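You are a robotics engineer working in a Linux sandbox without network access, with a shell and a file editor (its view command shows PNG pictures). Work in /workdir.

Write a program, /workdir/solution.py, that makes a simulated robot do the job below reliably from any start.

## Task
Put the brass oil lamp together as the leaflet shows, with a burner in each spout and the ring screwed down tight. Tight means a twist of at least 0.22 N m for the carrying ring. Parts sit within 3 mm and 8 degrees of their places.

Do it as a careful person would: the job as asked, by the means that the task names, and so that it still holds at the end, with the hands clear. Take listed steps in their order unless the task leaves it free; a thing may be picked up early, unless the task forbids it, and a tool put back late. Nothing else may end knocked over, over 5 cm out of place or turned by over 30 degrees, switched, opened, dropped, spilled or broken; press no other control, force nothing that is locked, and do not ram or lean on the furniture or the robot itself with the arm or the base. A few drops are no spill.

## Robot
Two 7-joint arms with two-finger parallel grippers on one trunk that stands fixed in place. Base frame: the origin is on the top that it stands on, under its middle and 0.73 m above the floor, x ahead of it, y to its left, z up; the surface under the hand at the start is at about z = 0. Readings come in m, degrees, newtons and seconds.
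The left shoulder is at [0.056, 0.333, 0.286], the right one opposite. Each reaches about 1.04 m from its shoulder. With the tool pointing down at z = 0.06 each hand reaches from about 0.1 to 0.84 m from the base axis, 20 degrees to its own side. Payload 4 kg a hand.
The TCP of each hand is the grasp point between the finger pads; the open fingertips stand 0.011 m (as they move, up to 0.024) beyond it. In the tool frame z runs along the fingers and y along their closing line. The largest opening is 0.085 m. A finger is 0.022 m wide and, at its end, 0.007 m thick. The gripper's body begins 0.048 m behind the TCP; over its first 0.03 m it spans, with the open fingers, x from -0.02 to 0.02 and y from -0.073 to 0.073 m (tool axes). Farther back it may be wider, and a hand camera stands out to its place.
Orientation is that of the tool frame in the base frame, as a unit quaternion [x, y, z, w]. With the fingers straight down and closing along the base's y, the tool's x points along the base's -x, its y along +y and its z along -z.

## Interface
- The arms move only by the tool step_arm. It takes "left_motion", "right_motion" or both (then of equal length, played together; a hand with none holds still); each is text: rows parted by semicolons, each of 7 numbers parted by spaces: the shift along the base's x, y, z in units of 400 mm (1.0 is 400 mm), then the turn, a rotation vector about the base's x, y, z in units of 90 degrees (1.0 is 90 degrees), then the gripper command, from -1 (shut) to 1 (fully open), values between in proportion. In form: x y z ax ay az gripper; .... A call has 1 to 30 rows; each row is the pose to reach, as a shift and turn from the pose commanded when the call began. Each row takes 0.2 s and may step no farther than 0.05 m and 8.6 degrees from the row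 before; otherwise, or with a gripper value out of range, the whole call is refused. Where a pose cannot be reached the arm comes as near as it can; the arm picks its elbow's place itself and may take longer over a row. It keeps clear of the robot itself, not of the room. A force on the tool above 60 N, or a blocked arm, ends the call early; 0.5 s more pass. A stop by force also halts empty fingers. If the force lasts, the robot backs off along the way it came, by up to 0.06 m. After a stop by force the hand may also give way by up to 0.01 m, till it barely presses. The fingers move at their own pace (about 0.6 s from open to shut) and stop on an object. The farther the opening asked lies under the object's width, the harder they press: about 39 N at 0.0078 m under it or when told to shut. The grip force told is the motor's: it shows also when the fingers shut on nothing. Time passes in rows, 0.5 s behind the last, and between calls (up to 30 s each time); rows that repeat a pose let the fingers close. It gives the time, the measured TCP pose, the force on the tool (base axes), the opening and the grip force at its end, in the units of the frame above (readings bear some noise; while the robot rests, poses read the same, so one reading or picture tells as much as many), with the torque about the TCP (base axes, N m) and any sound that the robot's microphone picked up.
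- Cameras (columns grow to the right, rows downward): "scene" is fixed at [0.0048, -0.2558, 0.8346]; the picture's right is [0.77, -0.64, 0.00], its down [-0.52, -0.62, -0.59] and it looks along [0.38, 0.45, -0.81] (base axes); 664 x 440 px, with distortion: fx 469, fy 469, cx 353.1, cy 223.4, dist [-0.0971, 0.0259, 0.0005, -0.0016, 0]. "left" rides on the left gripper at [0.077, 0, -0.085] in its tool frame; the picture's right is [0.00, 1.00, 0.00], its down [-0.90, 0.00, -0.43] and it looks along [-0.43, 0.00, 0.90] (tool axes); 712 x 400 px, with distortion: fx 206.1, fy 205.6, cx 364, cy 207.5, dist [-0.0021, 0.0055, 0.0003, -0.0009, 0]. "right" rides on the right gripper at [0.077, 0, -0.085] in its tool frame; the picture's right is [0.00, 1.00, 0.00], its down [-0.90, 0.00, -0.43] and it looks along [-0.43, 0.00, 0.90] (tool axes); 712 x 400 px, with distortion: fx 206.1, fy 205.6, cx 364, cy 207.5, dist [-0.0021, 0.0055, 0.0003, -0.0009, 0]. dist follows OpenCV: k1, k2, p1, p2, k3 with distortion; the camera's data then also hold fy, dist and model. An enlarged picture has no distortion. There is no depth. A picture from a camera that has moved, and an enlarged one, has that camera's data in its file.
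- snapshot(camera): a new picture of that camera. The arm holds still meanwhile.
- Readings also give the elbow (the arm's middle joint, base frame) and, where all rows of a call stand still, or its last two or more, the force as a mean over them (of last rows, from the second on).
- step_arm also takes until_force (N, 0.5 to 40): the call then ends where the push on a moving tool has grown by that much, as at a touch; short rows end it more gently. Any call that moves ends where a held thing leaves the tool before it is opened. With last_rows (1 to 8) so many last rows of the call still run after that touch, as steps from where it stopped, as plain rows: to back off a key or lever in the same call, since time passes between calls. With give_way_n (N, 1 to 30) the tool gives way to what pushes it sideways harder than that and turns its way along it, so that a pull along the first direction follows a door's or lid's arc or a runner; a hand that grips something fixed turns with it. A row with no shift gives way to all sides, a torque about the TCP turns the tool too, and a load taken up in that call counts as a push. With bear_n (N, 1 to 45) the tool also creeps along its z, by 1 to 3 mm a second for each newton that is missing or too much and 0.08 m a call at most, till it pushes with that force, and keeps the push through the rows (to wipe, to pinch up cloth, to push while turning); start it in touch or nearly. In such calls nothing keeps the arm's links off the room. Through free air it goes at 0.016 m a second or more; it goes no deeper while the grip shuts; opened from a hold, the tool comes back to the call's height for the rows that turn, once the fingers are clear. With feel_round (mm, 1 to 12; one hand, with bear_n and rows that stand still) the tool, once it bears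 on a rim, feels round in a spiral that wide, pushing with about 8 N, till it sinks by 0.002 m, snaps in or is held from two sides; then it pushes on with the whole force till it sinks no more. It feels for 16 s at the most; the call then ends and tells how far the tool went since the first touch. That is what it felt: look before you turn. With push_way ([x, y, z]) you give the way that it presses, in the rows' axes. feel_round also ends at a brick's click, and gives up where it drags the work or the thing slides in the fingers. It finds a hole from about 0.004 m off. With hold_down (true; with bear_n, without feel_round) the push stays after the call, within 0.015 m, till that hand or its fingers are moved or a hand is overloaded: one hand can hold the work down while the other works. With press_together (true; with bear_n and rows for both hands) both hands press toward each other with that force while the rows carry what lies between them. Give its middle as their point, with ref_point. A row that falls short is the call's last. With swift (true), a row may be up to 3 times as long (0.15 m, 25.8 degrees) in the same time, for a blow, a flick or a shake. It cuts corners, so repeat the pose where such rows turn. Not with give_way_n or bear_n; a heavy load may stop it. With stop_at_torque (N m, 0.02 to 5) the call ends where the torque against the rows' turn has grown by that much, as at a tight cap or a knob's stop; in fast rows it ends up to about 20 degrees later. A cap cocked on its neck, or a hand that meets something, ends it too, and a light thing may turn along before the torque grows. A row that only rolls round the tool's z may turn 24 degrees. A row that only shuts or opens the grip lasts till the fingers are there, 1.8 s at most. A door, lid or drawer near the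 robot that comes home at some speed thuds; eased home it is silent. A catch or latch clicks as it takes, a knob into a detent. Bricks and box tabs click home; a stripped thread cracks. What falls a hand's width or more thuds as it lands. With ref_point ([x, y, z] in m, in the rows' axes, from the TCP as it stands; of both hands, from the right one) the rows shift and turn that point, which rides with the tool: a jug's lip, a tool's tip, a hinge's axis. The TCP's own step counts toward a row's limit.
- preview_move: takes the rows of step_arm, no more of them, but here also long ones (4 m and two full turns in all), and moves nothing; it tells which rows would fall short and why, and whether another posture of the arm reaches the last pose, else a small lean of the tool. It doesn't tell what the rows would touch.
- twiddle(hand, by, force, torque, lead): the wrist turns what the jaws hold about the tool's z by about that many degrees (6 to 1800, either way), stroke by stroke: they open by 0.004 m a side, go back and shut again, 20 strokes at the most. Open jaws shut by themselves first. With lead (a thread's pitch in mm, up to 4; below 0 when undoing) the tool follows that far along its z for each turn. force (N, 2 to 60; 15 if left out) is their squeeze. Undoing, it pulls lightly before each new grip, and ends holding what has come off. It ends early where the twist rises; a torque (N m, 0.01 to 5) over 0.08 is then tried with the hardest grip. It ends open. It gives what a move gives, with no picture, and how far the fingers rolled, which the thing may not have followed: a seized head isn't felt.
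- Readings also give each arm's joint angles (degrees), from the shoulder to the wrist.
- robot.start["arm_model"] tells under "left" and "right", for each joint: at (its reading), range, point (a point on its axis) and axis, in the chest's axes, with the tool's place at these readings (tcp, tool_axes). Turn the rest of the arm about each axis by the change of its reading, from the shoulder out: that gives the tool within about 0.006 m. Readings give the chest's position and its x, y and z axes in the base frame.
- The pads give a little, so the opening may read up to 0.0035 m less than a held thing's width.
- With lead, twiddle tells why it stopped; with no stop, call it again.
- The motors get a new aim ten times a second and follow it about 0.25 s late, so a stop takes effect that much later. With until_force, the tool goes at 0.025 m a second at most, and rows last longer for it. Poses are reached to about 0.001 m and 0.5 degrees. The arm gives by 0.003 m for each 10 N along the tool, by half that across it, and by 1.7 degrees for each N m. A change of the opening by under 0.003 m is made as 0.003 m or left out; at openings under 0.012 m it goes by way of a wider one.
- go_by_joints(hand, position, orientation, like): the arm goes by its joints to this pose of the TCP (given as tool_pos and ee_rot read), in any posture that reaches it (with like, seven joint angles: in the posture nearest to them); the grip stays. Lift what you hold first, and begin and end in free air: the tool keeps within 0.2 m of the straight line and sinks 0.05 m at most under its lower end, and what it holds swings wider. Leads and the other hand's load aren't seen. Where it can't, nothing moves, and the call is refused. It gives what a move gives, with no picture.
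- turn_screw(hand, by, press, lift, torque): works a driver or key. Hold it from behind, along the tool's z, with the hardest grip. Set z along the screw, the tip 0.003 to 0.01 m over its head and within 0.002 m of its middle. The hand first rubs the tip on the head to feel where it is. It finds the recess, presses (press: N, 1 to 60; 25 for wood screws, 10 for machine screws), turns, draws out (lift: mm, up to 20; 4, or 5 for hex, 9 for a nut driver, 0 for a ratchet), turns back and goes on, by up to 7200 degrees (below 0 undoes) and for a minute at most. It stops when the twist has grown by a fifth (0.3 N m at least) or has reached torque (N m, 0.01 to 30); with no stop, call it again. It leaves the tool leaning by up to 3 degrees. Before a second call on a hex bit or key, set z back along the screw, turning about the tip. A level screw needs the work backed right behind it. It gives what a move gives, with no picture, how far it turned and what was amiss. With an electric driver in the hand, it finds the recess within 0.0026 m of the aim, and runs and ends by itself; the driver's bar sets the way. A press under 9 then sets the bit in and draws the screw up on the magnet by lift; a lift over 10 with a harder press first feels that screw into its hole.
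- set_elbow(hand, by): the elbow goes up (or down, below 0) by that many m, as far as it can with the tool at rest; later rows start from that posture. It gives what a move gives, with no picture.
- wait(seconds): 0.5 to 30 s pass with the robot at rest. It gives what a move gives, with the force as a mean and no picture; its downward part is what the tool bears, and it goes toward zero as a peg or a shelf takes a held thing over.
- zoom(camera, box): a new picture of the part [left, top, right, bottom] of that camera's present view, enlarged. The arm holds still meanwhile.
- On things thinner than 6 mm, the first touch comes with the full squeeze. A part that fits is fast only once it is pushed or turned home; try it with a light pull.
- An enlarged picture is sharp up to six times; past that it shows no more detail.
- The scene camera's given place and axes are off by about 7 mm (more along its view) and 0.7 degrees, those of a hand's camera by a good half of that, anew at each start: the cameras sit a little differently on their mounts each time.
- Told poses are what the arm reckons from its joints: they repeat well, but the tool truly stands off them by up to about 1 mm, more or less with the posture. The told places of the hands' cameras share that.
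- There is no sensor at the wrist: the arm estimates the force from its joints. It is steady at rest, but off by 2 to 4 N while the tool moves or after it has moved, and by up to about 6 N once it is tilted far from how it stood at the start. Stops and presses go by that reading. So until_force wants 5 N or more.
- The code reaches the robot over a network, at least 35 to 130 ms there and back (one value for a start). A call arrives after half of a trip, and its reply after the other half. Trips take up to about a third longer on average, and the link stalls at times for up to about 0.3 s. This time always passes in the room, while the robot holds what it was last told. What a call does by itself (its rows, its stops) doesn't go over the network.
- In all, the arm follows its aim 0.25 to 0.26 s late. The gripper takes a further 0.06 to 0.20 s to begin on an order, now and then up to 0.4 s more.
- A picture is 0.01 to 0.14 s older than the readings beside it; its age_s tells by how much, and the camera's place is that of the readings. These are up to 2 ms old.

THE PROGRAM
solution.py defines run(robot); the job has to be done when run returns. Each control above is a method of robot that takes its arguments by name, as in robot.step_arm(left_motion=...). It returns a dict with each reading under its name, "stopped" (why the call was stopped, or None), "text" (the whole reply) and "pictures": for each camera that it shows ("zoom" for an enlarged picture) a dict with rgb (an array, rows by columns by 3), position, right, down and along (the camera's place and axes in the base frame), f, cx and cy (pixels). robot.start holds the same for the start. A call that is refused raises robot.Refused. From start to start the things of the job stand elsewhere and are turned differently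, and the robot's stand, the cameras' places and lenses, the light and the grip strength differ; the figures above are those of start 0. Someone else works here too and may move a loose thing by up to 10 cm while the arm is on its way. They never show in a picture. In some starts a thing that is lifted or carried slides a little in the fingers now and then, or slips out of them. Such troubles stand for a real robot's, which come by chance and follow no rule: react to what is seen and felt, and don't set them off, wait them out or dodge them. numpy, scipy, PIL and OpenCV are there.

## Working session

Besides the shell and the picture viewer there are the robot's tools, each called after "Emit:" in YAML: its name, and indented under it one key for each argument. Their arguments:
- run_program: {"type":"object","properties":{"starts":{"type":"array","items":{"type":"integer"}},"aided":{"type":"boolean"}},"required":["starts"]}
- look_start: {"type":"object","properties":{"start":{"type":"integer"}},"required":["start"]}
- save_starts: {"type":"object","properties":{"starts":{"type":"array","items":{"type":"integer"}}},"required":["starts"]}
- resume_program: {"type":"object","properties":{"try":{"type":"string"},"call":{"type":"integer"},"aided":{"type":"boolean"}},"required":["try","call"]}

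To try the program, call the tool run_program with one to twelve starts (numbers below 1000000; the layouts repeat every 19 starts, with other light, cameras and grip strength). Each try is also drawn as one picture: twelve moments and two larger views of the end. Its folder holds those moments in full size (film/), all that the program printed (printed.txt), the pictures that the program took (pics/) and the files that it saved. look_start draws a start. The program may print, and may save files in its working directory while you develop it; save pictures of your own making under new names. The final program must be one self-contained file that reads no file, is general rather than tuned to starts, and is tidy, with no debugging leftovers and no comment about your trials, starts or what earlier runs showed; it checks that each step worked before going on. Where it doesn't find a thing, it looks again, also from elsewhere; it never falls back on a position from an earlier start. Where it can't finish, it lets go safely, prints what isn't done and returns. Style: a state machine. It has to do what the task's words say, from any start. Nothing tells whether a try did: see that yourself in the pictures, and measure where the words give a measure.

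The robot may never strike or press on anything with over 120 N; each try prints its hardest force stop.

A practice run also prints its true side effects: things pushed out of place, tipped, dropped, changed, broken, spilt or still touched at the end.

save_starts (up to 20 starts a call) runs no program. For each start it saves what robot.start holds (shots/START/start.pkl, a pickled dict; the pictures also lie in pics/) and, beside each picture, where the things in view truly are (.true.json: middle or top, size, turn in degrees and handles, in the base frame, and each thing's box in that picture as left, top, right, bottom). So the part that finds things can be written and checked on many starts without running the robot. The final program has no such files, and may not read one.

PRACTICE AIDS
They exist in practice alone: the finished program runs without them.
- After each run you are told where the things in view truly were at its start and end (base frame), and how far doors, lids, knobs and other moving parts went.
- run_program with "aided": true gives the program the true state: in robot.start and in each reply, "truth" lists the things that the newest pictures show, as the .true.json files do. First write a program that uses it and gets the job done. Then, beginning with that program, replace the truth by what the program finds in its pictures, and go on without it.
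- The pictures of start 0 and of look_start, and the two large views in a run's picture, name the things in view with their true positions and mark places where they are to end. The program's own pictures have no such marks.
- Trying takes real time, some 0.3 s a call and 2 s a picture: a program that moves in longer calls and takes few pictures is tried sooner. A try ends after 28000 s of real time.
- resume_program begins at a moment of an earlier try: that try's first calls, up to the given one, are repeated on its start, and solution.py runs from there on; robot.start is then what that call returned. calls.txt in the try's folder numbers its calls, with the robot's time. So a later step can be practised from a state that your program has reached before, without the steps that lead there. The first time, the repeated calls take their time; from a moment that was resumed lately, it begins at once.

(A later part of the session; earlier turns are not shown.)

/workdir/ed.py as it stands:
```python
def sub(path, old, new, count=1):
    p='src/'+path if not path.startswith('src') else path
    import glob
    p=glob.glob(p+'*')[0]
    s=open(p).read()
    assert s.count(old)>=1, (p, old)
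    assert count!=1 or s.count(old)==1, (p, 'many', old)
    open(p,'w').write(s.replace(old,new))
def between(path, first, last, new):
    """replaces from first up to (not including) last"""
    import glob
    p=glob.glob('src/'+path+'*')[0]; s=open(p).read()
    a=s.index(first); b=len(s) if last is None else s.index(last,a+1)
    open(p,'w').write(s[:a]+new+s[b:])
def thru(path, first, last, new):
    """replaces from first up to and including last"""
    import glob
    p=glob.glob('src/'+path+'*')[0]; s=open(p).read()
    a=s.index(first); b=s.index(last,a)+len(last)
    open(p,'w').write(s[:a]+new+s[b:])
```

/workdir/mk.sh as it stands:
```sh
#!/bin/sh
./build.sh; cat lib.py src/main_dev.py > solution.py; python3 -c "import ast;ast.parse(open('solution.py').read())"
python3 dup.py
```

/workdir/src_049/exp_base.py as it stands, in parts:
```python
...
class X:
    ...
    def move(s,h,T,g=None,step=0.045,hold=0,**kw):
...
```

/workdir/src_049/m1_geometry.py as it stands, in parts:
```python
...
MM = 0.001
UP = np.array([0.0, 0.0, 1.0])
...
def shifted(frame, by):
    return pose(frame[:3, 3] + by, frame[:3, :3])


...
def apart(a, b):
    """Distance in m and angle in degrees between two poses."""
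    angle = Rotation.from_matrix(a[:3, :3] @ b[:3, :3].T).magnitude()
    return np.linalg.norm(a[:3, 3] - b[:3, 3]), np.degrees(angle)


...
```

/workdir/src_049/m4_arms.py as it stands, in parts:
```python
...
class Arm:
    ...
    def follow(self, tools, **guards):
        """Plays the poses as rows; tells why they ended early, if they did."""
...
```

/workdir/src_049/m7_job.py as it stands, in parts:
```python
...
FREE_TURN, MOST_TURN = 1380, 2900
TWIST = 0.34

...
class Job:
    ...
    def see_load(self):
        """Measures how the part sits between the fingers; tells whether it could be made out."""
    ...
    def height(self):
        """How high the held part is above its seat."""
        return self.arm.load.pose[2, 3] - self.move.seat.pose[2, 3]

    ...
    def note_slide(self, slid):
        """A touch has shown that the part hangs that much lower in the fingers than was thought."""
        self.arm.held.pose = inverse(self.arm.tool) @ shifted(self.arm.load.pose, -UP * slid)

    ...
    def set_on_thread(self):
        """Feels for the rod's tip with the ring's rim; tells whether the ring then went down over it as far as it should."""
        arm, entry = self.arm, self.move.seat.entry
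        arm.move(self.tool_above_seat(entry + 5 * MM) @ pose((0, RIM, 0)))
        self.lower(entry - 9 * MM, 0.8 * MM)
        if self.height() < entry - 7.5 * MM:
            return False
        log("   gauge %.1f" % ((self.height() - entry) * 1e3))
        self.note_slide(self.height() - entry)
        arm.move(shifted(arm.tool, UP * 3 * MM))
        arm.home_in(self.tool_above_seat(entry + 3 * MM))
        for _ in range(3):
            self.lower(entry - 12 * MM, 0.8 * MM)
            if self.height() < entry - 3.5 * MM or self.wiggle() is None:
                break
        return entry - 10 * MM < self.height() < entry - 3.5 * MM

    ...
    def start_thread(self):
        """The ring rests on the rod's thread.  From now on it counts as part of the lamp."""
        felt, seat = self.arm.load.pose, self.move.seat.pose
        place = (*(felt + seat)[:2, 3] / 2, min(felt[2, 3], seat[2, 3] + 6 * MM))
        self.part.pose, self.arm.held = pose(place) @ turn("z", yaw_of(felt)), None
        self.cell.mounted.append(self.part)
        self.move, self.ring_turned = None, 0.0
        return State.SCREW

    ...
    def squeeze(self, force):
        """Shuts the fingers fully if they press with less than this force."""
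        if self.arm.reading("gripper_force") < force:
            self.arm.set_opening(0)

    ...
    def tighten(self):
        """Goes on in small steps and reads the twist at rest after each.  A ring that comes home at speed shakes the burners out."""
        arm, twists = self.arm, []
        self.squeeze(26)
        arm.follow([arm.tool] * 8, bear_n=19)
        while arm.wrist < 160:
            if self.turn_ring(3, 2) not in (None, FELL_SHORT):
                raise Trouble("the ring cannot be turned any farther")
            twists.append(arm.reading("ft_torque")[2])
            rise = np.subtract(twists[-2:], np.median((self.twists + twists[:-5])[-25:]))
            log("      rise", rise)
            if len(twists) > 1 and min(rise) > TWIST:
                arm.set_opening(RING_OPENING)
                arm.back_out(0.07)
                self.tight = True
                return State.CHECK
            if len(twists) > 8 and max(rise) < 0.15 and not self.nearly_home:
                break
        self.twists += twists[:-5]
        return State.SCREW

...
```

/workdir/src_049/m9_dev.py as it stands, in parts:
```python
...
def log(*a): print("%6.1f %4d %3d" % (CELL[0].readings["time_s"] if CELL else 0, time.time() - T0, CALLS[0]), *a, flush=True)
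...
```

View /workdir/runs/049_start91/film.png

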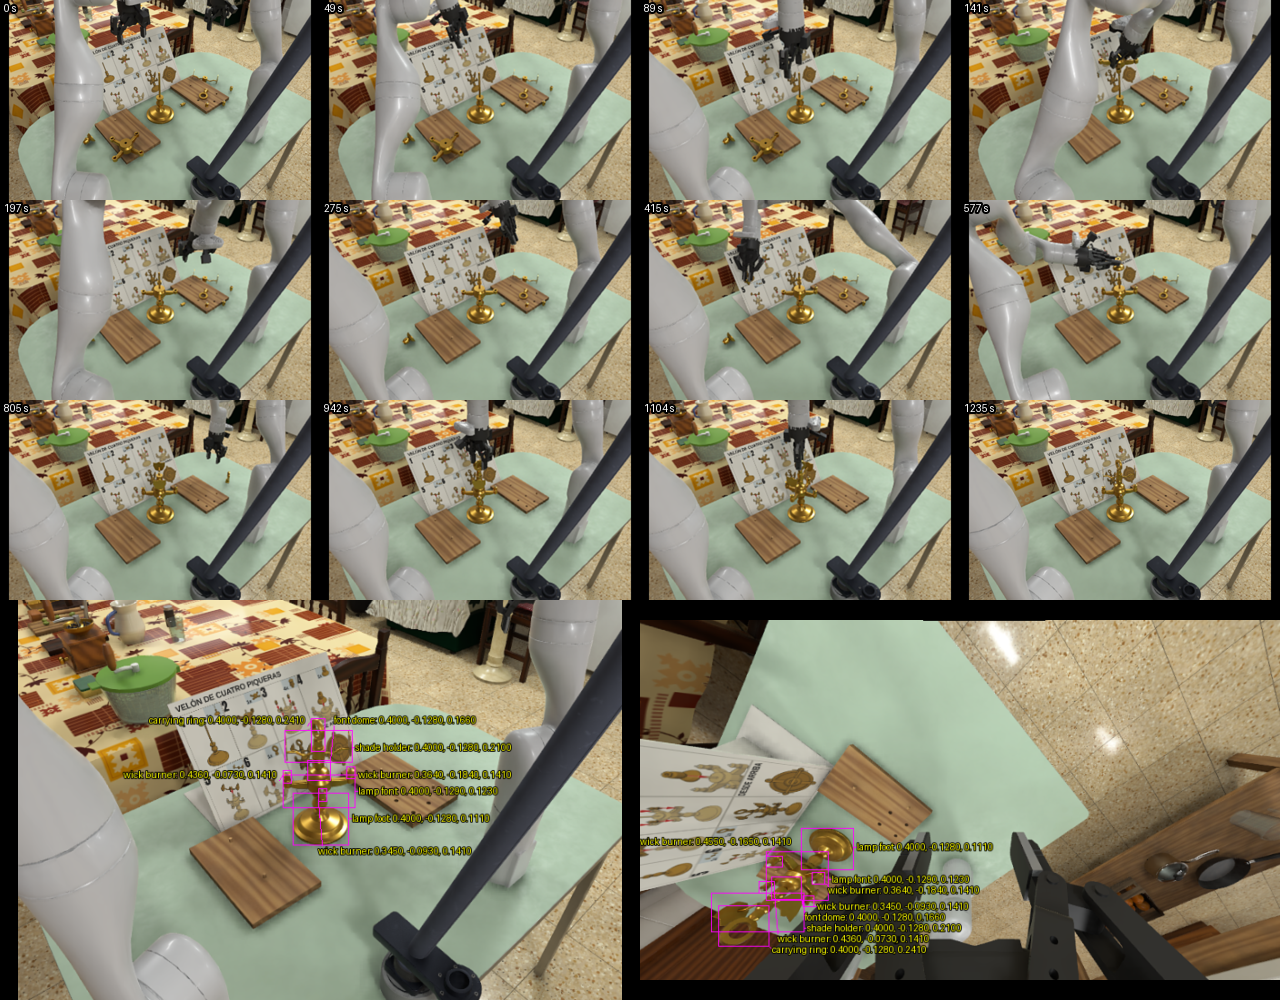

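```bash
cd /workdir; cat > /tmp/r.py <<'EOF'
import re,glob,numpy as np
for f in sorted(glob.glob('runs/03[789]_*/log.txt')+glob.glob('runs/04[023589]_*/log.txt')+glob.glob('runs/05*/log.txt')):
    L=open(f).read().split('\n')
    k=next((i for i,l in enumerate(L) if ' turned ' in l),None)
    if k is None: continue
    low=[l for l in L[:k] if ' lower ' in l]; g=[l for l in L[:k] if 'gauge' in l]
    if not low: continue
    m=re.search(r'-> (\S+) \[([^\]]*)\]',low[-1]); d=np.array(m.group(2).split(),float)
    T=[l for l in L if ' turned ' in l]
    F=np.array([np.array(re.search(r'\[([^\]]*)\]',l).group(1).split(),float) for l in T if 'turned 3 ' in l] or [[0,0,0]])
    tot=re.search(r'total (\d+)',T[-1]).group(1)
    print(f[5:16],'off %.1f'%np.linalg.norm(d),'h',m.group(1),'gauge',g[-1].split()[-1] if g else '-','side %.1f'%np.percentile(np.linalg.norm(F[:,:2],axis=1),90),tot, end=' | ' if hash(f)%1==1 else '\n')
EOF
python3 /tmp/r.py | sort -k3 -n -r | head -24
```

```text
049_start91 off 4.1 h 6.0 gauge 8.0 side 7.8 1630
040_start39 off 2.1 h 4.4 gauge -0.9 side 5.9 1460
048_start83 off 1.9 h 4.8 gauge -4.0 side 4.1 1463
042_start57 off 1.8 h 4.5 gauge -0.0 side 6.4 1113
037_start32 off 1.8 h 5.1 gauge - side 8.7 1466
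039_start53 off 1.7 h 3.4 gauge - side 6.0 1458
048_start81 off 1.6 h 4.8 gauge 1.7 side 3.7 1466
039_start36 off 1.6 h 9.6 gauge - side 0.0 70
038_start20 off 1.6 h 3.8 gauge - side 4.4 1457
045_start78 off 1.5 h 4.6 gauge -0.4 side 4.3 1460
040_start55 off 1.5 h 4.7 gauge -0.6 side 1.1 1459
049_start88 off 1.4 h 4.7 gauge 2.2 side 5.8 1463
038_start21 off 1.4 h 7.1 gauge - side 5.4 1457
042_start58 off 1.3 h 4.2 gauge -3.0 side 6.5 1110
042_start49 off 1.3 h 4.4 gauge 1.4 side 7.4 1111
038_start27 off 1.3 h 5.9 gauge - side 4.5 1461
049_start94 off 1.2 h 4.3 gauge -1.3 side 5.6 1465
045_start73 off 1.2 h 4.6 gauge 1.8 side 7.5 1466
049_start92 off 1.1 h 4.1 gauge -1.5 side 6.9 1463
042_start62 off 1.1 h 4.6 gauge 1.4 side 5.5 1120
039_start45 off 1.1 h 5.6 gauge - side 5.1 1464
037_start35 off 1.1 h 5.5 gauge - side 6.0 1460
037_start24 off 1.1 h 9.4 gauge - side 4.5 1461
049_start90 off 1.0 h 4.7 gauge -0.0 side 3.7 1477
```

```bash
cd /workdir; cat src/m3_vision.py | sed -n 1,260p
```

```text
# ---------------------------------------------------------------- pictures

def ramp(values, low, high):
    return np.clip((values - low) / (high - low), 0, 1)


def hues(rgb):
    """Red against green, and green against blue, as logarithms."""
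    r, g, b = np.moveaxis(np.log(cv2.GaussianBlur(rgb.astype(np.float32), (0, 0), 0.8) + 6), -1, 0)
    return r - g, g - b


def table_hue(rgb):
    """The table is the greenest thing in sight: its hue tells the camera's colour cast."""
    red, yellow = hues(rgb)
    green = red < np.percentile(red, 12) + 0.04
    return float(np.median(red[green])), float(np.median(yellow[green]))


def stuff_masks(rgb, cast):
    """How much each pixel looks like brass, wood and paper, 0 to 1."""
    red, yellow = (hue - table for hue, table in zip(hues(rgb), cast))
    gold = yellow - 0.55 * red
    glint = np.maximum(ramp(rgb[..., 0], 225, 248) * ramp(yellow, 0.0, 0.08) * ramp(red, 0.05, 0.1),
                       ramp(rgb[..., :2].min(-1), 238, 250))
    return dict(brass=np.maximum(ramp(gold, 0.2, 0.42) * ramp(red, 0.02, 0.1), glint),
                wood=ramp(red, 0.25, 0.35), paper=ramp(gold, -0.04, -0.1))


class View:
    """An enlarged picture with the pose of its camera.  doubt: how far that pose may be off, against other views."""

    def __init__(self, picture, mount, cast, doubt=0.2 * MM):
        self.rgb = picture["rgb"].astype(np.float32)
        self.masks = stuff_masks(self.rgb, cast)
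        self.f, self.centre = picture["f"], np.array([picture["cx"], picture["cy"]])
        self.size = np.array(self.rgb.shape[1::-1])
        axes = np.array([picture[k] for k in ("right", "down", "along")]).T
        self.told = pose(picture["position"], Rotation.from_matrix(axes).as_matrix())
        self.doubt = doubt
        self.tool, self.blockers, self.blank = None, [], np.False_
        self.remount(mount)

    def remount(self, mount):
        self.mount, self.camera = mount, self.told @ mount

    @property
    def eye(self):
        return self.camera[:3, 3]

    def project(self, points):
        local = (points - self.eye) @ self.camera[:3, :3]
        return self.centre + self.f * local[..., :2] / np.maximum(local[..., 2:], 1e-3)

    def rays(self, pixels):
        flat = (np.asarray(pixels, float) - self.centre) / self.f
        return np.insert(flat, 2, 1, axis=-1) @ self.camera[:3, :3].T

    def shows(self, pixels, border=0):
        return ((pixels >= border) & (pixels <= self.size - 1 - border)).all(-1)

    def scale(self, point):
        """Pixels per m at that point."""
        return self.f / max((point - self.eye) @ self.camera[:3, 2], 1e-3)


def visible_edges(view, body, others=(), creases=True, spacing=4.0):
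    """The body's edges as the view shows them: points, pixels, outward normals, is-outline."""
    points, tangents, first, second = np.moveaxis(body.model.edges, 1, 0)
    eye = carry(inverse(body.pose), view.eye)
    sight = eye - points
    front1, front2 = np.einsum("ij,ij->i", first, sight) > 0, np.einsum("ij,ij->i", second, sight) > 0
    outline = front1 != front2
    sharp = front1 & front2 & (np.einsum("ij,ij->i", first, second) < 0.3) & creases
    keep = np.flatnonzero(outline | sharp)
    world = carry(body.pose, points[keep])
    pixels = view.project(world)
    inside = view.shows(pixels, 3)
    keep, world, pixels = keep[inside], world[inside], pixels[inside]
    if len(keep):
        free = ~body.model.hides(points[keep], eye)
        keep, world, pixels = keep[free], world[free], pixels[free]
        few = thinned(pixels, spacing)
        for other in [*others, *view.blockers]:
            few = few[~other.hides(world[few], view.eye)]
        keep, world, pixels = keep[few], world[few], pixels[few]
    axes = body.pose[:3, :3].T
    along = view.project(world + tangents[keep] @ axes * 1e-4) - pixels
    normals = unit(along[:, ::-1] * [1, -1])
    outward = view.project(world + (first[keep] + second[keep]) @ axes * 1e-4) - pixels
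    normals *= np.where(np.einsum("ij,ij->i", normals, outward) < 0, -1, 1)[:, None]
    return world, pixels, normals, outline[keep], keep


@dataclass
class Matches:
    """For each edge point: how its pixel moves with the body, and the edges that the picture offers."""
    slopes: np.ndarray
    offsets: np.ndarray
    scores: np.ndarray
    outline: np.ndarray
    scale: float


def match_edges(view, body, reach, others=()):
    """Searches along the normals of the predicted edges, reach m to either side."""
    scale = view.scale(body.middle)
    creases = reach * scale < 12 or reach < 1.5 * MM
    world, pixels, normals, outline, keep = visible_edges(view, body, others, creases)
    if len(world) < 4:
        return Matches(np.zeros((0, 6)), np.zeros((0, 4)), np.zeros((0, 4)), np.zeros(0, bool), scale)
    span = int(np.clip(reach * scale, 3, 90)) + 4
    steps = np.arange(-span, span + 0.25, 0.5)
    lines = pixels[:, None] + steps[:, None] * normals[:, None]
    aside = (normals[:, ::-1] * [1, -1])[:, None]

    def sample(image):
        return np.mean([cv2.remap(image, (lines + k * aside).astype(np.float32), None, cv2.INTER_LINEAR,
                                  borderMode=cv2.BORDER_REPLICATE) for k in (-1.2, 0, 1.2)], axis=0)

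    colour, stuff = sample(view.rgb), sample(view.masks[body.model.stuff])
    change = np.linalg.norm(ndimage.gaussian_filter1d(colour, 1.6, axis=1, order=1), axis=2)
    level = ndimage.uniform_filter1d(colour.mean(2), 9, axis=1) + 30
    peak = np.zeros(change.shape, bool)
    peak[:, 8:-8] = ((change >= np.roll(change, 1, 1)) & (change > np.roll(change, -1, 1)))[:, 8:-8]
    stuff = ndimage.uniform_filter1d(stuff, 5, axis=1)
    inner, outer = np.roll(stuff, 5, 1), np.roll(stuff, -5, 1)
    kind = 0.25 * np.maximum(inner, outer) * creases + outline[:, None] * np.maximum(inner - outer, 0)
    score = ramp(change / level, 0.004, 0.03) * kind * peak * view.shows(lines, 2)
    best = np.argsort(-score, axis=1)[:, :4]
    before, at, after = (np.take_along_axis(change, np.clip(best + k, 0, len(steps) - 1), 1) for k in (-1, 0, 1))
    offsets = steps[best] + 0.25 * (after - before) / np.maximum(2 * at - before - after, 1e-6)
    local = (world - view.eye) @ view.camera[:3, :3]
    pull = np.c_[normals, -np.einsum("ij,ij->i", normals, local[:, :2]) / local[:, 2]] * view.f / local[:, 2:]
    pull = pull @ view.camera[:3, :3].T @ body.pose[:3, :3]
    slopes = np.c_[pull, np.cross(carry(inverse(body.pose), world), pull)]
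    out = Matches(slopes, offsets, np.take_along_axis(score, best, 1), outline, scale)
    out.keep = keep
    return out


def solve_matches(matches, slopes, reach, stiffness, pull):
    """Step that brings the predicted edges onto the pictured ones, against a spring."""
    offsets, scores = (np.concatenate([getattr(m, k) for m in matches]) for k in ("offsets", "scores"))
    scale = np.concatenate([np.full(len(m.scores), m.scale) for m in matches])
    slopes = np.concatenate(slopes)
    step = np.zeros(len(pull))
    for width in np.geomspace(reach, reach / 4, 7):
        width = np.maximum(width * scale, 1.0)[:, None]
        misses = offsets - (slopes @ step)[:, None]
        likely = scores * np.exp(-0.5 * (misses / width) ** 2)
        weights = likely * likely.max(1, keepdims=True) / (likely.sum(1, keepdims=True) + 1e-6) / (4 + width ** 2)
        information = (slopes * weights.sum(1)[:, None]).T @ slopes + stiffness
        step = np.linalg.solve(information, slopes.T @ (weights * offsets).sum(1) + pull)
    return step


def agreement(matches):
    """Share of the predicted outline that has a pictured edge right on it."""
    hits = [((np.abs(m.offsets) < max(1.5, 0.3 * MM * m.scale)) & (m.scores > 0.05)).any(1)[m.outline] for m in matches]
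    hits = np.concatenate(hits)
    return hits.mean() if len(hits) >= 12 else 0.0


def leeway(shifts, turns):
    """How far a fit may stray: along three axes (mm) and about them (degrees)."""
    return np.r_[np.multiply(shifts, np.ones(3)) * MM, np.radians(turns) * np.ones(3)]


LOOSE, FIXED = leeway(15, 20), leeway(0.001, 0.0001)
ON_TABLE = leeway((20, 20, 1), (0.01, 0.01, 10))
FIRM = leeway((0.6, 0.8, 0.6), (0.4, 1.0, 0.4))
SLIPPED = [leeway((0.7, 0.8, 4), (1, 4, spin)) for spin in (1, 6)]
LOST, FAIR, SURE = 0.45, 0.6, 0.82
SWELL = 0.2 * MM


def fit_pose(views, body, reach, slack=None, others=(), frame=None, sway=None):
    """Moves the body onto its edges in the views, straying by about slack in the frame.  Also gives the agreement.

    Each view may show the body a little aside, a little larger or smaller, and with swollen edges.
    With sway, the views come from one camera, whose mount may be off by about so much and is corrected too.
    """
    slack = (ON_TABLE if body.model.stands else LOOSE) if slack is None else slack
    frame = pose(body.middle) if frame is None else frame
    ways = [np.c_[view.camera[:3, :2], (body.middle - view.eye) / body.model.radius] for view in views]
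    doubts = np.ravel([(view.doubt, view.doubt, SWELL, SWELL) for view in views])
    stiffness = np.diag(np.r_[slack, FIXED if sway is None else sway, doubts] ** -2.0)
    home, change, offsets = inverse(frame) @ body.pose, np.eye(4), np.zeros((len(views), 4))

    def matched(reach):
        return [match_edges(view, Body(body.model, shifted(frame @ change @ home, way @ offset[:3])), reach, others)
                for view, way, offset in zip(views, ways, offsets)]

    for now in np.geomspace(reach, 0.5 * MM, 3 + int(np.log2(reach / MM + 1) * 1.5)):
        matches, slopes, back = matched(now), [], inverse(frame @ change @ home)
        for k, (view, match) in enumerate(zip(views, matches)):
            own = np.zeros((len(match.slopes), len(views), 4))
            own[:, k] = np.c_[match.slopes[:, :3] @ back[:3, :3] @ ways[k], match.outline * match.scale]
            slopes.append(np.c_[match.slopes @ adjoint(back @ frame), -match.slopes @ adjoint(back @ view.camera),
                                own.reshape(-1, offsets.size)])
        strayed = np.r_[step_of(change), step_of(views[0].mount) * (sway is not None), offsets.ravel()]
        step = solve_matches(matches, slopes, now, stiffness, -stiffness @ strayed)
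        change, offsets = twist(step[:6]) @ change, offsets + step[12:].reshape(-1, 4) * (1, 1, 1, 0)
        for view in views if sway is not None else ():
            view.remount(view.mount @ twist(step[6:12]))
    return Body(body.model, frame @ change @ home), agreement(matched(0.5 * MM))


def best_fit(views, guesses, reach, slack=None, others=(), frame=None, enough=SURE):
    """Tries the guesses in turn until one fits well."""
    fits = []
    for guess in guesses:
        fits.append(fit_pose(views, guess, reach, slack, others, frame))
        if fits[-1][1] > enough:
            break
    return max(fits, key=lambda fit: fit[1])


def fit_load(view, load, pinch, rng):
    """Fits a held part, which may have slid down or swung about the pinch, whose y is the closing line."""
    seen, agrees = fit_pose([view], load, 2 * MM, FIRM, frame=pinch)
    frame, angular = pinch @ turn("y", np.degrees(np.arctan2(-pinch[2, 0], -pinch[2, 2]))), bool(load.model.folds)
    slides = [pose((0, 0, depth * MM)) for depth in (3, 6, 9, 12)]
    swings = [pose((rng.normal() * MM, 0, spread * rng.uniform(-3, 16) * MM)) @ turn("y", spread ** 3 * rng.normal() * 18)
              @ turn("z", rng.normal() * 6 * angular) for spread in np.linspace(0.3, 1, 30)]
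    best, merit = (seen, agrees), agrees
    for slip, enough in [(slide, 0.97) for slide in slides] + [(swing, 0.85) for swing in swings]:
        if merit > enough:
            break
        guess = Body(load.model, frame @ slip @ inverse(frame) @ load.pose)
        slid, better = fit_pose([view], guess, 3 * MM, SLIPPED[angular], frame=frame)
        before, after = (carry(body.pose, load.model.sparse) for body in (seen, slid))
        shown = np.linalg.norm(np.cross(after - before, unit(before - view.eye)), axis=1).max()
        swing = np.degrees(np.arccos(np.clip(seen.pose[:3, 2] @ slid.pose[:3, 2], -1, 1)))
        doubt = 0 if shown < 1.5 * MM else 0.25 * (1 - agrees) + 0.012 * max(swing - 1.5, 0) + 0.002 * shown / MM
        if better - doubt > merit and (better > FAIR or not doubt):
            best, merit = (slid if doubt else seen, better), better - doubt
    return best


def brass_share(views, body, others, slack=0.0):
    """How much of the body shows as brass, where it has nothing before it and no other brass behind; nan if unseen."""
    points = carry(body.pose, body.model.sparse)
    points, hits = points[::1 + len(points) // 150], []
    for view in views:
        shown = view.shows(view.project(points), 4)
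        for other in [*others, *view.blockers]:
            beyond = 2 if other in others and other.model.stuff == "brass" else 1
            shown[shown] = ~other.hides(view.eye + beyond * (points[shown] - view.eye), view.eye)
        columns, rows = view.project(points[shown]).round().astype(int).T
        size = 5 + 2 * int(slack * view.scale(body.middle))
        hits += list(cv2.dilate(view.masks["brass"], np.ones((size, size), np.uint8))[rows, columns] > 0.4)
    return np.mean(hits) if len(hits) > 0.3 * len(points) else np.nan


# ---------------------------------------------------------------- finding things
```

```bash
cd /workdir; cat > /tmp/w.py <<'EOF'
import re,glob,numpy as np
for f in sorted(glob.glob('runs/04[3589]_*/log.txt')+glob.glob('runs/05*/log.txt')):
    L=open(f).read().split('\n'); out=[]; w0=None; seg=[]
    for l in L:
        if '== TIGHTEN' in l: w0=None
        m=re.search(r'turned (\d+)  total (\d+).*\] (\S+)$',l)
        if m and int(m.group(1))<6:
            w=float(m.group(3))*1e3; w0=w0 or w
            if w-w0>0.65: seg.append('%s:+%.1f'%(m.group(2),w-w0))
            last=m.group(2)
    sh=[l.split()[5] for l in L if ' shut ' in l]
    print(f[5:16],sh[-1] if sh else '',last,' '.join(seg[:8]))
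EOF
python3 /tmp/w.py
```

```text
043_start63 33.1 1457 
043_start64 43.6 1462 
043_start65 43.7 1463 
043_start66 38.3 1457 
043_start67 31.3 1459 
043_start68 19.4 1456 
043_start69 26.7 1465 
043_start70 22.2 1459 1454:+0.9 1457:+0.9 1459:+0.9
045_start71 38.7 1460 
045_start72 27.4 1463 
045_start73 29.6 1466 
045_start74 38.1 1466 1466:+0.7
045_start75 40.1 1460 
045_start76 24.9 1463 
045_start77 28.2 1466 1466:+1.1
045_start78 21.0 1460 1457:+0.7 1460:+1.1
048_start79 20.7 1457 
048_start80 41.7 1468 1468:+0.9
048_start81 41.1 1466 
048_start82 20.5 1463 1460:+0.8 1463:+1.1
048_start83 35.5 1463 
048_start84 38.0 1457 
048_start85 41.7 1460 
048_start86 28.9 1465 1459:+0.9 1462:+0.9 1465:+1.2
049_start87 28.9 1457 
049_start88 37.8 1463 
049_start89 43.4 1460 
049_start90 39.7 1477 1465:+0.8 1469:+1.3 1472:+2.1 1474:+2.9 1477:+4.0
049_start91 38.6 1630 1562:+1.3 1565:+2.5 1568:+1.6 1627:+1.6 1630:+2.3
049_start92 36.0 1463 
049_start93 44.2 1466 
049_start94 42.2 1465 
```

```bash
cd /workdir; export PYTHONPATH=$PYTHONPATH:/workdir; cat > /tmp/e.py <<'EOF'
from ed import *
sub('m7','''        self.note_slide(self.height() - entry)
        arm.move(shifted(arm.tool, UP * 3 * MM))
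''','''        slid = self.height() - entry
        self.note_slide(slid)
        if slid > 3 * MM and self.see_load():
            self.note_slide(self.height() - entry)
        arm.move(shifted(arm.tool, UP * 3 * MM))
''')
sub('m7','''        place = (*(felt + seat)[:2, 3] / 2, min(felt[2, 3], seat[2, 3] + 6 * MM))
''','''        place = (*seat[:2, 3] + np.clip((felt - seat)[:2, 3] / 2, -0.8 * MM, 0.8 * MM), min(felt[2, 3], seat[2, 3] + 6 * MM))
''')
sub('m7','''        """Goes on in small steps and reads the twist at rest after each.  A ring that comes home at speed shakes the burners out."""
        arm, twists = self.arm, []
        self.squeeze(26)
        arm.follow([arm.tool] * 8, bear_n=19)
''','''        """Goes on in small steps, since a ring that comes home at speed shakes the burners out.

        The twist is read at rest after each step.  It has to stand well above what is asked twice in a row,
        as its readings are rough; less far above where the ring also pries the fingers apart.
        """
        arm, twists = self.arm, []
        self.squeeze(26)
        arm.follow([arm.tool] * 8, bear_n=19)
        pried = arm.width + 1.2 * MM
''')
sub('m7','if len(twists) > 1 and min(rise) > TWIST:','if len(twists) > 1 and min(rise) > TIGHT + (0.03 if arm.width > pried else 0.12):')
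sub('m7','TWIST = 0.34','TIGHT = 0.22')
EOF
python3 /tmp/e.py; ./mk.sh; grep -n "TWIST\|TIGHT\b" src/m*.py; sed -n 260,405p src/m3_vision.py
```

```text
src/m7_job.py:15:TIGHT = 0.22
src/m7_job.py:476:            if len(twists) > 1 and min(rise) > TIGHT + (0.03 if arm.width > pried else 0.12):

WITHIN_REACH = np.array([[0.02, -0.62], [0.78, 0.62]])


def silhouette(view, bodies):
    mask = np.zeros(view.size[::-1], np.uint8)
    for body in bodies:
        for piece in (piece for solid in body.model.solids for piece in solid.pieces()):
            pixels = view.project(carry(body.pose, piece)).clip(-2e4, 2e4)
            cv2.fillConvexPoly(mask, cv2.convexHull(np.round(pixels).astype(np.int32)), 1)
    return mask


def mark_blank(views, leaflet, blank):
    """Adds to a map of the leaflet's lowest strip where it is blank, and marks that in the views: brass there is real."""
    rows, columns = blank.shape
    flat = np.float32([(0, 0), (columns, 0), (columns, rows), (0, rows)])
    warps = [cv2.getPerspectiveTransform(flat, np.float32(view.project(carry(leaflet.pose, LEAFLET_STRIP)))) for view in views]
    for view, warp in zip(views, warps):
        paper = cv2.warpPerspective(view.masks["paper"], warp, (columns, rows), flags=cv2.WARP_INVERSE_MAP)
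        blank |= cv2.erode(paper, np.ones((5, 5), np.uint8)) > 0.3
    for view, warp in zip(views, warps):
        view.blank = cv2.warpPerspective(blank.astype(np.uint8), warp, view.size.tolist()) > 0


class Evidence:
    """For each view, how far every pixel lies from stuff that the known bodies do not account for."""

    def __init__(self, views, stuff, known):
        self.views, self.gaps = views, []
        for view in views:
            printed = [body for body in known if body.model is LEAFLET]
            solid = [body for body in (*known, *view.blockers) if isinstance(body, Body) and body not in printed]
            covered = cv2.dilate(silhouette(view, printed) * ~view.blank | silhouette(view, solid), np.ones((7, 7), np.uint8)) > 0
            seen = view.masks[stuff] > 0.4
            gaps = cv2.distanceTransform((~seen | covered).astype(np.uint8), cv2.DIST_L2, 3) * view.eye[2] / view.f
            gaps[covered & seen] = gaps[[0, -1]] = gaps[:, [0, -1]] = -1
            self.gaps.append(np.minimum(gaps, 1).astype(np.float32))

    def at(self, points, tolerance):
        """How well the views bear out stuff at these points, 0 to 1.  It takes two views to be sure."""
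        total = count = 0
        for view, gaps in zip(self.views, self.gaps):
            pixels = (view.project(points) + 0.5).clip(0, view.size - 1).astype(np.int32)
            gap = gaps[pixels[..., 1], pixels[..., 0]]
            total, count = total + (gap >= 0) / (1 + np.square(gap / tolerance)), count + (gap >= 0)
        return (total + 0.3 * np.maximum(2 - count, 0)) / np.maximum(count, 2)

    def seeds(self, model, count, area, rng):
        """Random resting poses that put some point of the model where the stuff is seen: axes and places."""
        tilts = rng.uniform(0, 180, count) * (rng.random(count) < (0 if model.stands else 0.8))
        spins = rng.uniform(0, 360, (2, count))
        axes = Rotation.from_euler("ZYZ", np.c_[spins[0], tilts, spins[1]], degrees=True).as_matrix()
        points = rng.permutation(model.sparse)[:64] @ np.swapaxes(axes, 1, 2)
        anchors = points[np.arange(count), rng.integers(64, size=count)]
        lifts = 0 if model.stands else rng.choice([0, 0.008, 0.016], count) - points[..., 2].min(1)
        heights, spots = anchors[:, 2] + lifts, np.full((count, 3), -1.0)
        for k, (view, gaps) in enumerate(zip(self.views, self.gaps)):
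            rays = view.rays(np.argwhere(gaps == 0)[:, ::-1])
            rays = rays[within(view.eye - view.eye[2] * rays / rays[:, 2:], area + [[-0.05], [0.05]])]
            if len(rays):
                own = slice(k, None, len(self.views))
                rays = rng.choice(rays, len(spots[own]))
                spots[own] = view.eye + rays * ((heights[own] - view.eye[2]) / rays[:, 2])[:, None]
        good = within(spots - anchors, area) & (self.at(spots, 4 * MM) > 0.7)
        return axes[good], (spots - anchors)[good]


def within(points, area):
    return ((points[..., :2] > area[0]) & (points[..., :2] < area[1])).all(-1)


def varied_best(scores, kinds, penalty):
    """Order of falling score, where each further one of a kind counts for less."""
    order = np.argsort(-scores)
    kinds = np.unique(kinds[order], axis=0, return_inverse=True)[1].ravel()
    by_kind = np.argsort(kinds, kind="stable")
    ranks = np.empty(len(order))
    ranks[by_kind] = np.arange(len(order)) - np.searchsorted(kinds[by_kind], kinds[by_kind])
    return order[np.argsort(penalty * np.log1p(ranks) - scores[order])]


def likely_poses(evidence, model, area, rng):
    """Poses that lie best within the evidence, by random search."""
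    axes, places = evidence.seeds(model, 30000, area, rng)
    if not len(axes):
        return []
    samples = model.samples(100, rng)
    free = np.array([1, 1, 0, 0, 0, 1]) if model.stands else np.ones(6)

    def scored(axes, places, count, tolerance):
        points = samples[:count] @ np.swapaxes(axes, -1, -2) + places[..., None, :]
        scores = evidence.at(points, tolerance).mean(-1)
        if model.beside is not None:
            scores -= 0.5 * evidence.at(model.beside @ np.swapaxes(axes, -1, -2) + places[..., None, :], 2 * MM).mean(-1)
        return scores + 20 * np.minimum(points[..., 2].min(-1) + 3 * MM, 0)

    scores = scored(axes, places, 24, 0.15 * model.radius)
    for keep, spread in zip(np.geomspace(500, 50, 12).astype(int), np.geomspace(0.15, 0.03, 12)):
        kinds = np.c_[(places + axes @ model.middle)[:, :2] / 0.05, axes[:, :, 2] * 1.2].round()
        order = varied_best(scores, kinds, 0.04)[:keep]
        axes, places = axes[order], places[order]
        steps = rng.normal(size=(len(axes), 10, 6)) * free * spread * np.repeat([0.7 * model.radius, 1.3], 3)
        steps[:, 0] = 0
        turned = Rotation.from_rotvec(steps[..., 3:].reshape(-1, 3)).as_matrix().reshape(-1, 10, 3, 3) @ axes[:, None]
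        moved = places[:, None] + steps[..., :3] + (axes[:, None] - turned) @ model.middle
        scores = scored(turned, moved, 40 if keep > 150 else 100, max(spread * model.radius, 1.5 * MM))
        best = np.arange(len(axes)), scores.argmax(1)
        axes, places, scores = turned[best], moved[best], scores[best]
    return [Body(model, pose(places[k], axes[k])) for k in np.argsort(-scores)]


def misfit(body, other):
    """How far, at most, the one body's surface lies from the other's."""
    return other.distance(carry(body.pose, body.model.sparse)).max()


def around(body, reach):
    return body.middle[:2] + [[-reach], [reach]]


def best_match(model, evidence, known, rng, area):
    fits, tried = [(None, 0)], []
    for guess in likely_poses(evidence, model, area, rng):
        if len(fits) > 10 or fits[-1][1] > SURE:
            break
        if all(misfit(guess, other) > 0.12 * model.radius for other in tried):
            body, agrees = fit_pose(evidence.views, guess, 0.02 * model.radius ** 0.5, others=known)
            cover = evidence.at(carry(body.pose, model.sparse), 2 * MM).mean()
            if DEBUG: print('   ', model.name, body.middle * 1e3, '%.0f' % tilt_of(body.pose), '%.2f %.2f' % (agrees, cover))
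            tried += [guess, body]
            fits.append((body, agrees * ramp(cover, 0.3, 0.45)))
    return max(fits, key=lambda fit: fit[1])


def find(model, views, known, rng, area=WITHIN_REACH):
    """The best match for one more thing of this model in the views, or None."""
    evidence = Evidence(views, model.stuff, known)
    fits = [best_match(model, evidence, known, rng, area)]
    if 0 < fits[0][1] < SURE:
        fits.append(best_match(model, evidence, known, rng, around(fits[0][0], 0.5 * model.radius + 0.015)))
    body, agrees = max(fits, key=lambda fit: fit[1])
    return body if agrees > 0.5 and within(body.middle, area) else None


DEBUG = False
```

```bash
cd /workdir; cat src/m1_geometry.py src/m2_models.py; cat build.sh; sed -n 286,296p src/m4_arms.py
```

```text
"""Assembles the brass oil lamp: font, four burners, dome, shade holder, carrying ring.

Every part has a small solid model.  The models are matched to enlarged pictures of the hand
cameras to find the parts, and they serve to plan grips and paths that touch nothing else.
The job itself is the state machine at the end of this file.
"""
from contextlib import suppress
from dataclasses import dataclass, replace
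from enum import Enum
from functools import cache

import cv2
import numpy as np
from scipy import ndimage
from scipy.spatial.transform import Rotation

MM = 0.001
UP = np.array([0.0, 0.0, 1.0])
HANDS = ("left", "right")


# ---------------------------------------------------------------- poses

def pose(place=(0, 0, 0), axes=None):
    out = np.eye(4)
    out[:3, 3] = place
    if axes is not None:
        out[:3, :3] = axes
    return out


def turn(axis, degrees):
    """Pose that turns about 'x', 'y' or 'z'."""
    return pose(axes=Rotation.from_euler(axis, degrees, degrees=True).as_matrix())


def turns(axis, degrees):
    """Like turn, for many angles."""
    out = np.tile(np.eye(4), (len(degrees), 1, 1))
    out[:, :3, :3] = Rotation.from_euler(axis, np.reshape(degrees, (-1, 1)), degrees=True).as_matrix()
    return out


def twist(step):
    """Pose of a small step: three shifts, then a rotation vector."""
    return pose(step[:3], Rotation.from_rotvec(step[3:]).as_matrix())


def step_of(frame):
    return np.r_[frame[:3, 3], Rotation.from_matrix(frame[:3, :3]).as_rotvec()]


def inverse(frame):
    return pose(-frame[:3, :3].T @ frame[:3, 3], frame[:3, :3].T)


def carry(frame, points):
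    return np.asarray(points) @ frame[:3, :3].T + frame[:3, 3]


def shifted(frame, by):
    return pose(frame[:3, 3] + by, frame[:3, :3])


def unit(vectors):
    return vectors / np.maximum(np.linalg.norm(vectors, axis=-1, keepdims=True), 1e-12)


def apart(a, b):
    """Distance in m and angle in degrees between two poses."""
    angle = Rotation.from_matrix(a[:3, :3] @ b[:3, :3].T).magnitude()
    return np.linalg.norm(a[:3, 3] - b[:3, 3]), np.degrees(angle)


def tilt_of(frame):
    return np.degrees(np.arccos(np.clip(frame[2, 2], -1, 1)))


def yaw_of(frame):
    return np.degrees(np.arctan2(frame[1, 0], frame[0, 0]))


def least_turn(a, b):
    """Rotation matrix that takes direction a to direction b the shortest way."""
    return Rotation.align_vectors([b], [a])[0].as_matrix()


def adjoint(frame):
    """Takes a small step given in the frame to the same step in its parent frame."""
    axes = frame[:3, :3]
    return np.block([[axes, np.cross(frame[:3, 3], axes.T).T], [np.zeros((3, 3)), axes]])


# ---------------------------------------------------------------- solids

class Solid:
    """A flat outline (mm, anticlockwise), spun about z or, with half, drawn out along y."""

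    def __init__(self, outline, half=None, frame=None, seen=True):
        self.outline = np.array(outline, float) * MM
        self.half = None if half is None else half * MM
        self.frame = np.eye(4) if frame is None else frame
        self.back = inverse(self.frame)
        self.seen = seen
        low, high = self.outline.min(0), self.outline.max(0)
        if half is None:
            self.box = np.array([[-high[0], -high[0], low[1]], [high[0], high[0], high[1]]])
        else:
            self.box = np.array([[low[0], -self.half, low[1]], [high[0], self.half, high[1]]])
        self.cell = max(0.15 * MM, np.sqrt(np.prod(high - low) / 3e5))
        self.corner = low - 2 * self.cell
        self.table = self._tabulate(np.ceil((high - low) / self.cell).astype(int) + 5)

    def _sides(self):
        sides = zip(self.outline, np.roll(self.outline, -1, 0))
        return [(a, b) for a, b in sides if self.half is not None or a[0] > 0 or b[0] > 0]

    def _tabulate(self, shape):
        grid = self.corner + np.moveaxis(np.indices(shape), 0, -1) * self.cell
        if self.half is None:
            grid[..., 0] = np.abs(grid[..., 0])
        nearest, inside = np.full(shape, np.inf), np.zeros(shape, bool)
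        for a, b in self._sides():
            along = np.clip((grid - a) @ (b - a) / ((b - a) @ (b - a)), 0, 1)
            nearest = np.minimum(nearest, np.linalg.norm(grid - a - along[..., None] * (b - a), axis=-1))
            if a[1] != b[1]:
                crossing = a[0] + (grid[..., 1] - a[1]) * (b[0] - a[0]) / (b[1] - a[1])
                inside ^= ((a[1] > grid[..., 1]) != (b[1] > grid[..., 1])) & (grid[..., 0] < crossing)
        return np.where(inside, -nearest, nearest)

    def own_distance(self, points):
        """Signed distance of points given in the solid's own frame."""
        x, y, z = points[..., 0], points[..., 1], points[..., 2]
        u = ((np.hypot(x, y) if self.half is None else x) - self.corner[0]) / self.cell
        v = (z - self.corner[1]) / self.cell
        i = np.clip(u, 0, self.table.shape[0] - 1)
        j = np.clip(v, 0, self.table.shape[1] - 1)
        flat = self.table[(i + 0.5).astype(int), (j + 0.5).astype(int)]
        flat = np.where(flat > 0, np.hypot(flat, np.hypot(u - i, v - j) * self.cell), flat)
        if self.half is None:
            return flat
        side = np.abs(y) - self.half
        return np.where((flat > 0) & (side > 0), np.hypot(flat, side), np.maximum(flat, side))

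    def distance(self, points):
        return self.own_distance(carry(self.back, points))

    def hides(self, points, eye):
        """Which points lie inside or, seen from the eye, behind this solid."""
        points, eye = carry(self.back, points), carry(self.back, eye)
        rays = eye - points
        rays[rays == 0] = 1e-12
        cuts = (self.box[:, None] - points) / rays
        first, last = np.maximum(cuts.min(0).max(1), 0), np.minimum(cuts.max(0).min(1), 1)
        near = np.flatnonzero(first < last)
        steps = first[near, None] + (last - first)[near, None] * np.linspace(0, 1, 32) ** 1.5
        hidden = np.zeros(len(points), bool)
        walked = points[near, None] + steps[..., None] * rays[near, None]
        hidden[near] = (self.own_distance(walked) < -0.25 * MM).any(1)
        return hidden

    def pieces(self):
        """Sets of points whose convex hulls make up the solid."""
        if self.half is not None:
            return [carry(self.frame, [(x, y, z) for x, z in self.outline for y in (-self.half, self.half)])]
        angles = np.linspace(0, 2 * np.pi, 24, endpoint=False)
        return [carry(self.frame, [(r * np.cos(a), r * np.sin(a), z) for r, z in side for a in angles])
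                for side in self._sides()]

    def skin(self, gap):
        """Points all over the surface."""
        points = self.edges(gap)[:, 0]
        if self.half is None:
            return points
        lines = [np.linspace(low, high, int((high - low) / gap) + 2) for low, high in self.box.T]
        grid = np.stack(np.meshgrid(*lines), -1).reshape(-1, 3)
        depth = self.own_distance(grid)
        return np.concatenate([points, carry(self.frame, grid[(depth <= 0.1 * MM) & (depth > -gap / 2)])])

    def edges(self, gap):
        """Samples of all possible edges: point, tangent and the normals of the faces on both sides."""
        ends = np.roll(self.outline, -1, 0)
        normals = unit((ends - self.outline)[:, ::-1] * [1, -1])
        found = []
        for a, b, before, normal in zip(self.outline, ends, np.roll(normals, 1, 0), normals):
            count = max(1, round(np.linalg.norm(b - a) / gap))
            line = a + (np.arange(count)[:, None] + 0.5) / count * (b - a)
            make = self._spun_edges if self.half is None else self._drawn_edges
            found += make(a, line, unit(b - a), before, normal, gap)
        found = np.concatenate([np.stack(np.broadcast_arrays(*f), -2).reshape(-1, 4, 3) for f in found])
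        found = found @ self.frame[:3, :3].T
        found[:, 0] += self.frame[:3, 3]
        return found

    @staticmethod
    def _spun_edges(corner, line, way, before, normal, gap):
        if line[:, 0].max() == 0:
            return []
        count = max(24, round(2 * np.pi * max(corner[0], line[-1, 0]) / gap))
        angles, half = np.arange(count) * 2 * np.pi / count, np.pi / count

        def spin(flat, at):
            r, z = np.moveaxis(np.asarray(flat), -1, 0)[..., None]
            return np.stack(np.broadcast_arrays(r * np.cos(at), r * np.sin(at), z), -1)

        found = [(spin(line, angles), spin(way, angles), spin(normal, angles - half), spin(normal, angles + half))]
        if corner[0] > 0:
            found.append((spin(corner, angles), spin((1, 0), angles + np.pi / 2),
                          spin(before, angles), spin(normal, angles)))
        return found

    def _drawn_edges(self, corner, line, way, before, normal, gap):
        across = np.array([0.0, 1.0, 0.0])
        count = max(1, round(2 * self.half / gap))
        depths = ((np.arange(count)[:, None] + 0.5) / count * 2 - 1) * self.half
        corner, line, way, before, normal = (np.insert(f, 1, 0, axis=-1) for f in (corner, line, way, before, normal))
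        return [(corner + depths * across, across, before, normal)] + [
            (line + side * self.half * across, way, normal, side * across) for side in (-1, 1)]


def block(x, y, z, frame=None, seen=True):
    """Box between the given bounds (mm)."""
    middle = pose((0, (y[0] + y[1]) / 2 * MM, 0))
    return Solid([(x[0], z[0]), (x[1], z[0]), (x[1], z[1]), (x[0], z[1])], abs(y[1] - y[0]) / 2,
                 middle if frame is None else frame @ middle, seen)


def bar(start, end, radius, frame=None, seen=True):
    """Round bar between two points (mm)."""
    way = np.subtract(end, start, dtype=float)
    length = np.linalg.norm(way)
    own = pose(np.multiply(start, MM), least_turn(UP, way))
    return Solid([(0, 0), (radius, 0), (radius, length), (0, length)], None,
                 own if frame is None else frame @ own, seen)


class Model:
    """A rigid thing made of solids.  folds: how often it repeats about its z (0: it is round)."""

    def __init__(self, name, solids, folds=1, gap=0.8 * MM, stuff="brass", stands=False, beside=None):
        self.name, self.solids, self.folds, self.stuff, self.stands = name, solids, folds, stuff, stands
        self.beside = beside
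        edges = np.concatenate([solid.edges(gap) for solid in solids if solid.seen])
        self.edges = edges[self.distance(edges[:, 0]) > -0.3 * MM]
        skin = np.concatenate([solid.skin(2 * gap) for solid in solids if solid.seen])
        skin = skin[self.distance(skin) > -0.3 * MM]
        self.sparse = skin[thinned(skin, 5 * gap)]
        corners = np.concatenate([piece for solid in solids for piece in solid.pieces()])
        self.middle = (corners.min(0) + corners.max(0)) / 2
        self.radius = np.linalg.norm(corners - self.middle, axis=1).max()

    def samples(self, count, rng):
        """Random points of the surface, about as many from each solid."""
        owners = np.argmin([solid.distance(self.sparse) for solid in self.solids], axis=0)
        weights = 1 / np.bincount(owners)[owners]
        return rng.choice(self.sparse, count, p=weights / weights.sum())

    def distance(self, points):
        return np.min([solid.distance(points) for solid in self.solids], axis=0)

    def hides(self, points, eye):
        return np.any([solid.hides(points, eye) for solid in self.solids], axis=0)


def thinned(points, cell):
    """Indices of one point for each cell of a grid."""
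    return np.unique(np.floor(points / cell).astype(int), axis=0, return_index=True)[1]


@dataclass(eq=False)
class Body:
    """A model at a pose."""
    model: Model
    pose: np.ndarray

    @property
    def middle(self):
        return carry(self.pose, self.model.middle)

    @property
    def lowest(self):
        return carry(self.pose, self.model.sparse)[:, 2].min()

    def distance(self, points):
        return self.model.distance(carry(inverse(self.pose), points))

    def hides(self, points, eye):
        back = inverse(self.pose)
        return self.model.hides(carry(back, points), carry(back, eye))


# ---------------------------------------------------------------- the things of the job (mm)

QUARTERS = [turn("z", 90 * k) for k in range(4)]
HALVES = QUARTERS[::2]

SHAPES = dict(
    foot=[(0, 0), (62, 0), (62, 5), (52, 6), (47, 16), (18, 31), (10, 41), (15, 44.5), (9, 50), (17, 68), (10, 88), (16, 93), (16, 100), (4, 100), (4, 207), (3.8, 207.3), (3.8, 220.5), (3.2, 222), (0, 222)],
    font=[(4.5, 0), (14.5, 0), (15, 3), (26, 12.7), (26, 31.4), (23.8, 37), (19, 40.5), (22, 43), (22, 46), (4.5, 46)],
    arm=[(24, 11), (47.5, 13.4), (59, 17.7), (59, 28), (24, 28)],
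    spout=[(0, 15), (4.5, 15), (9.5, 20.5), (9.5, 34), (6, 34), (5, 32.5), (5, 22), (0, 22)],
    burner=[(0, 0), (2.7, 0), (4.5, 2.6), (4.5, 10), (8, 10), (8, 12.3), (7, 13), (7, 23.6), (8, 24.6), (8, 26.3), (2.8, 28), (0, 28)],
    dome=[(4.5, 0), (23, 0), (23, 1.5), (18.3, 9.6), (8, 15), (12, 20), (12, 33), (8, 37), (11, 40), (4.5, 40)],
    hub=[(4.5, 0), (13, 0), (13, 2.5), (12, 3.5), (12, 19), (13, 20), (13, 24), (4.5, 24)],
    shield=[(0, 1), (16, 8.2), (24, 27), (24, 45), (10, 42), (0, 48), (-10, 42), (-24, 45), (-24, 27), (-16, 8.2)],
    socket=[(4.2, 0), (11, 0), (11, 4), (9, 6), (9, 19), (4.6, 23.4), (0, 24), (0, 16), (4.2, 16)],
    loop=[(13, -4), (21, -4), (22, 0), (21, 4), (13, 4), (12, 0)],
    branch=[(10, 12), (30, 7), (46.4, 17.6), (63.5, 17.6)],
    fontx=[(5, 66.5)], shadex=[(0.8, 63.6), (2.5, 0)], ringx=[(42, 0)],
)


def build(s):
    path = [(x, 0, z) for x, z in s["branch"]]
    return dict(
        foot=Model("foot", [Solid(s["foot"])], 0, stands=True),
        font=Model("font", [Solid(s["font"])] + [Solid(s["arm"], s["fontx"][0][0], q) for q in QUARTERS]
                   + [Solid(s["spout"], None, q @ pose((s["fontx"][0][1] * MM, 0, 0))) for q in QUARTERS], 4),
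        burner=Model("burner", [Solid(s["burner"]), bar((0, 0, 27.5), (0, 0, 34), 2.7, seen=False)], 0, 0.5 * MM),
        dome=Model("dome", [Solid(s["dome"])], 0),
        shade=Model("shade holder", [Solid(s["hub"])]
                    + [Solid(s["shield"], s["shadex"][0][0], h @ pose((s["shadex"][0][1] * MM, 0, 0)) @ turn("z", 90)) for h in HALVES]
                    + [bar(a, b, s["shadex"][1][0], h) for h in HALVES for a, b in zip(path, path[1:])], 2),
        ring=Model("ring", [Solid(s["socket"]), Solid(s["loop"], None, pose((0, 0, s["ringx"][0][0] * MM)) @ turn("x", 90))], 2))



M = build(SHAPES)
FOOT, FONT, BURNER, DOME, SHADE, RING = M.values()

# Each part's height on the foot (a burner's: on the font), and how far it slides on to get there, in m.
ROD_TOP, THREAD_LENGTH, SPOUT_REACH = 0.222, 0.015, 0.0665
STACK = {part: (height, ROD_TOP - height) for part, height in ((FONT, 0.1), (DOME, 0.146), (SHADE, 0.186), (RING, 0.21))}
STACK[BURNER] = (0.024, 0.01)


def board(name, pegs):
    return Model(name, [block((-125, 125), (-80, 80), (0, 16))]
                 + [bar((x, y, 15), (x, y, 26), 3.2, seen=False) for x, y in pegs], 2, 3 * MM, "wood", True)


BURNER_BOARD = board("burner board", [(60, 0), (-70, -50)])
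PEGGED_BOARD = board("pegged board", [(85, 0), (-30, 0)])
LEAFLET = Model("leaflet", [Solid([(-96, 0), (-93, 0), (55, 263), (52, 265)], 210),
                            Solid([(-90, 0), (96, 0), (96, 4), (54, 255)], 208, seen=False)], 1, 4 * MM, "paper", True,
                beside=np.array([(-110, y, 0) for y in range(-210, 211, 35)]
                                + [(-96 + 0.56 * z, y, z) for y in (-228, 228) for z in range(0, 160, 30)]) * MM)
LEAFLET_STRIP = np.array([(-96, -210, 0), (-96, 210, 0), (-57, 210, 70), (-57, -210, 70)]) * MM
MAST = Body(Model("mast", [bar((0, 0, 0), (0, 0, 100), 52), block((-40, 35), (-100, 100), (70, 130)),
                           bar((0, 0, 0), (0, 0, 900), 30)], gap=20 * MM), np.eye(4))
PEDESTALS = [Body(Model("arm", [bar((0, 0, 0), (0, 0, 220), 49), bar((0, 0, 180), (0, 0, 335), 75)], gap=20 * MM),
                  pose((0.06, y, 0))) for y in (-0.33, 0.33)]
LIMB = Model("limb", [bar((0, 0, -50), (0, 0, 400), 75)], gap=20 * MM)
ANYTHING = Body(Model("anything", [block((100, 800), (-600, 600), (0, 270))], gap=50 * MM), np.eye(4))
ROOM = Model("room", [bar((0, 0, -300), (0, 0, 0), 170)], gap=50 * MM)
#!/bin/sh
cd /workdir; cat src/m[0-9]_*.py > lib.py
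                   for across in crossings(self.hand, up[-1], down[0])]
        if not options:
            return None
        work = through([goal, goal, *onward], between, 4)
        paths = np.array([np.concatenate([through(up, between, 10), across, through(down, between, 10), work])
                          for up, across, down in options])
        efforts, strains, trails = self.judge(self.joints, paths, len(work))
        costs = efforts + strains + 8 * paths[:, 70, 2, 3] + 3 * np.linalg.norm(np.diff(paths[..., :3, 3], axis=1), axis=2).sum(1)
        least = min(self.least_gap(self.start), self.least_gap(goal))
        for k in np.argsort(costs)[:np.isfinite(costs).sum()]:
            up, across, down = options[k]
```

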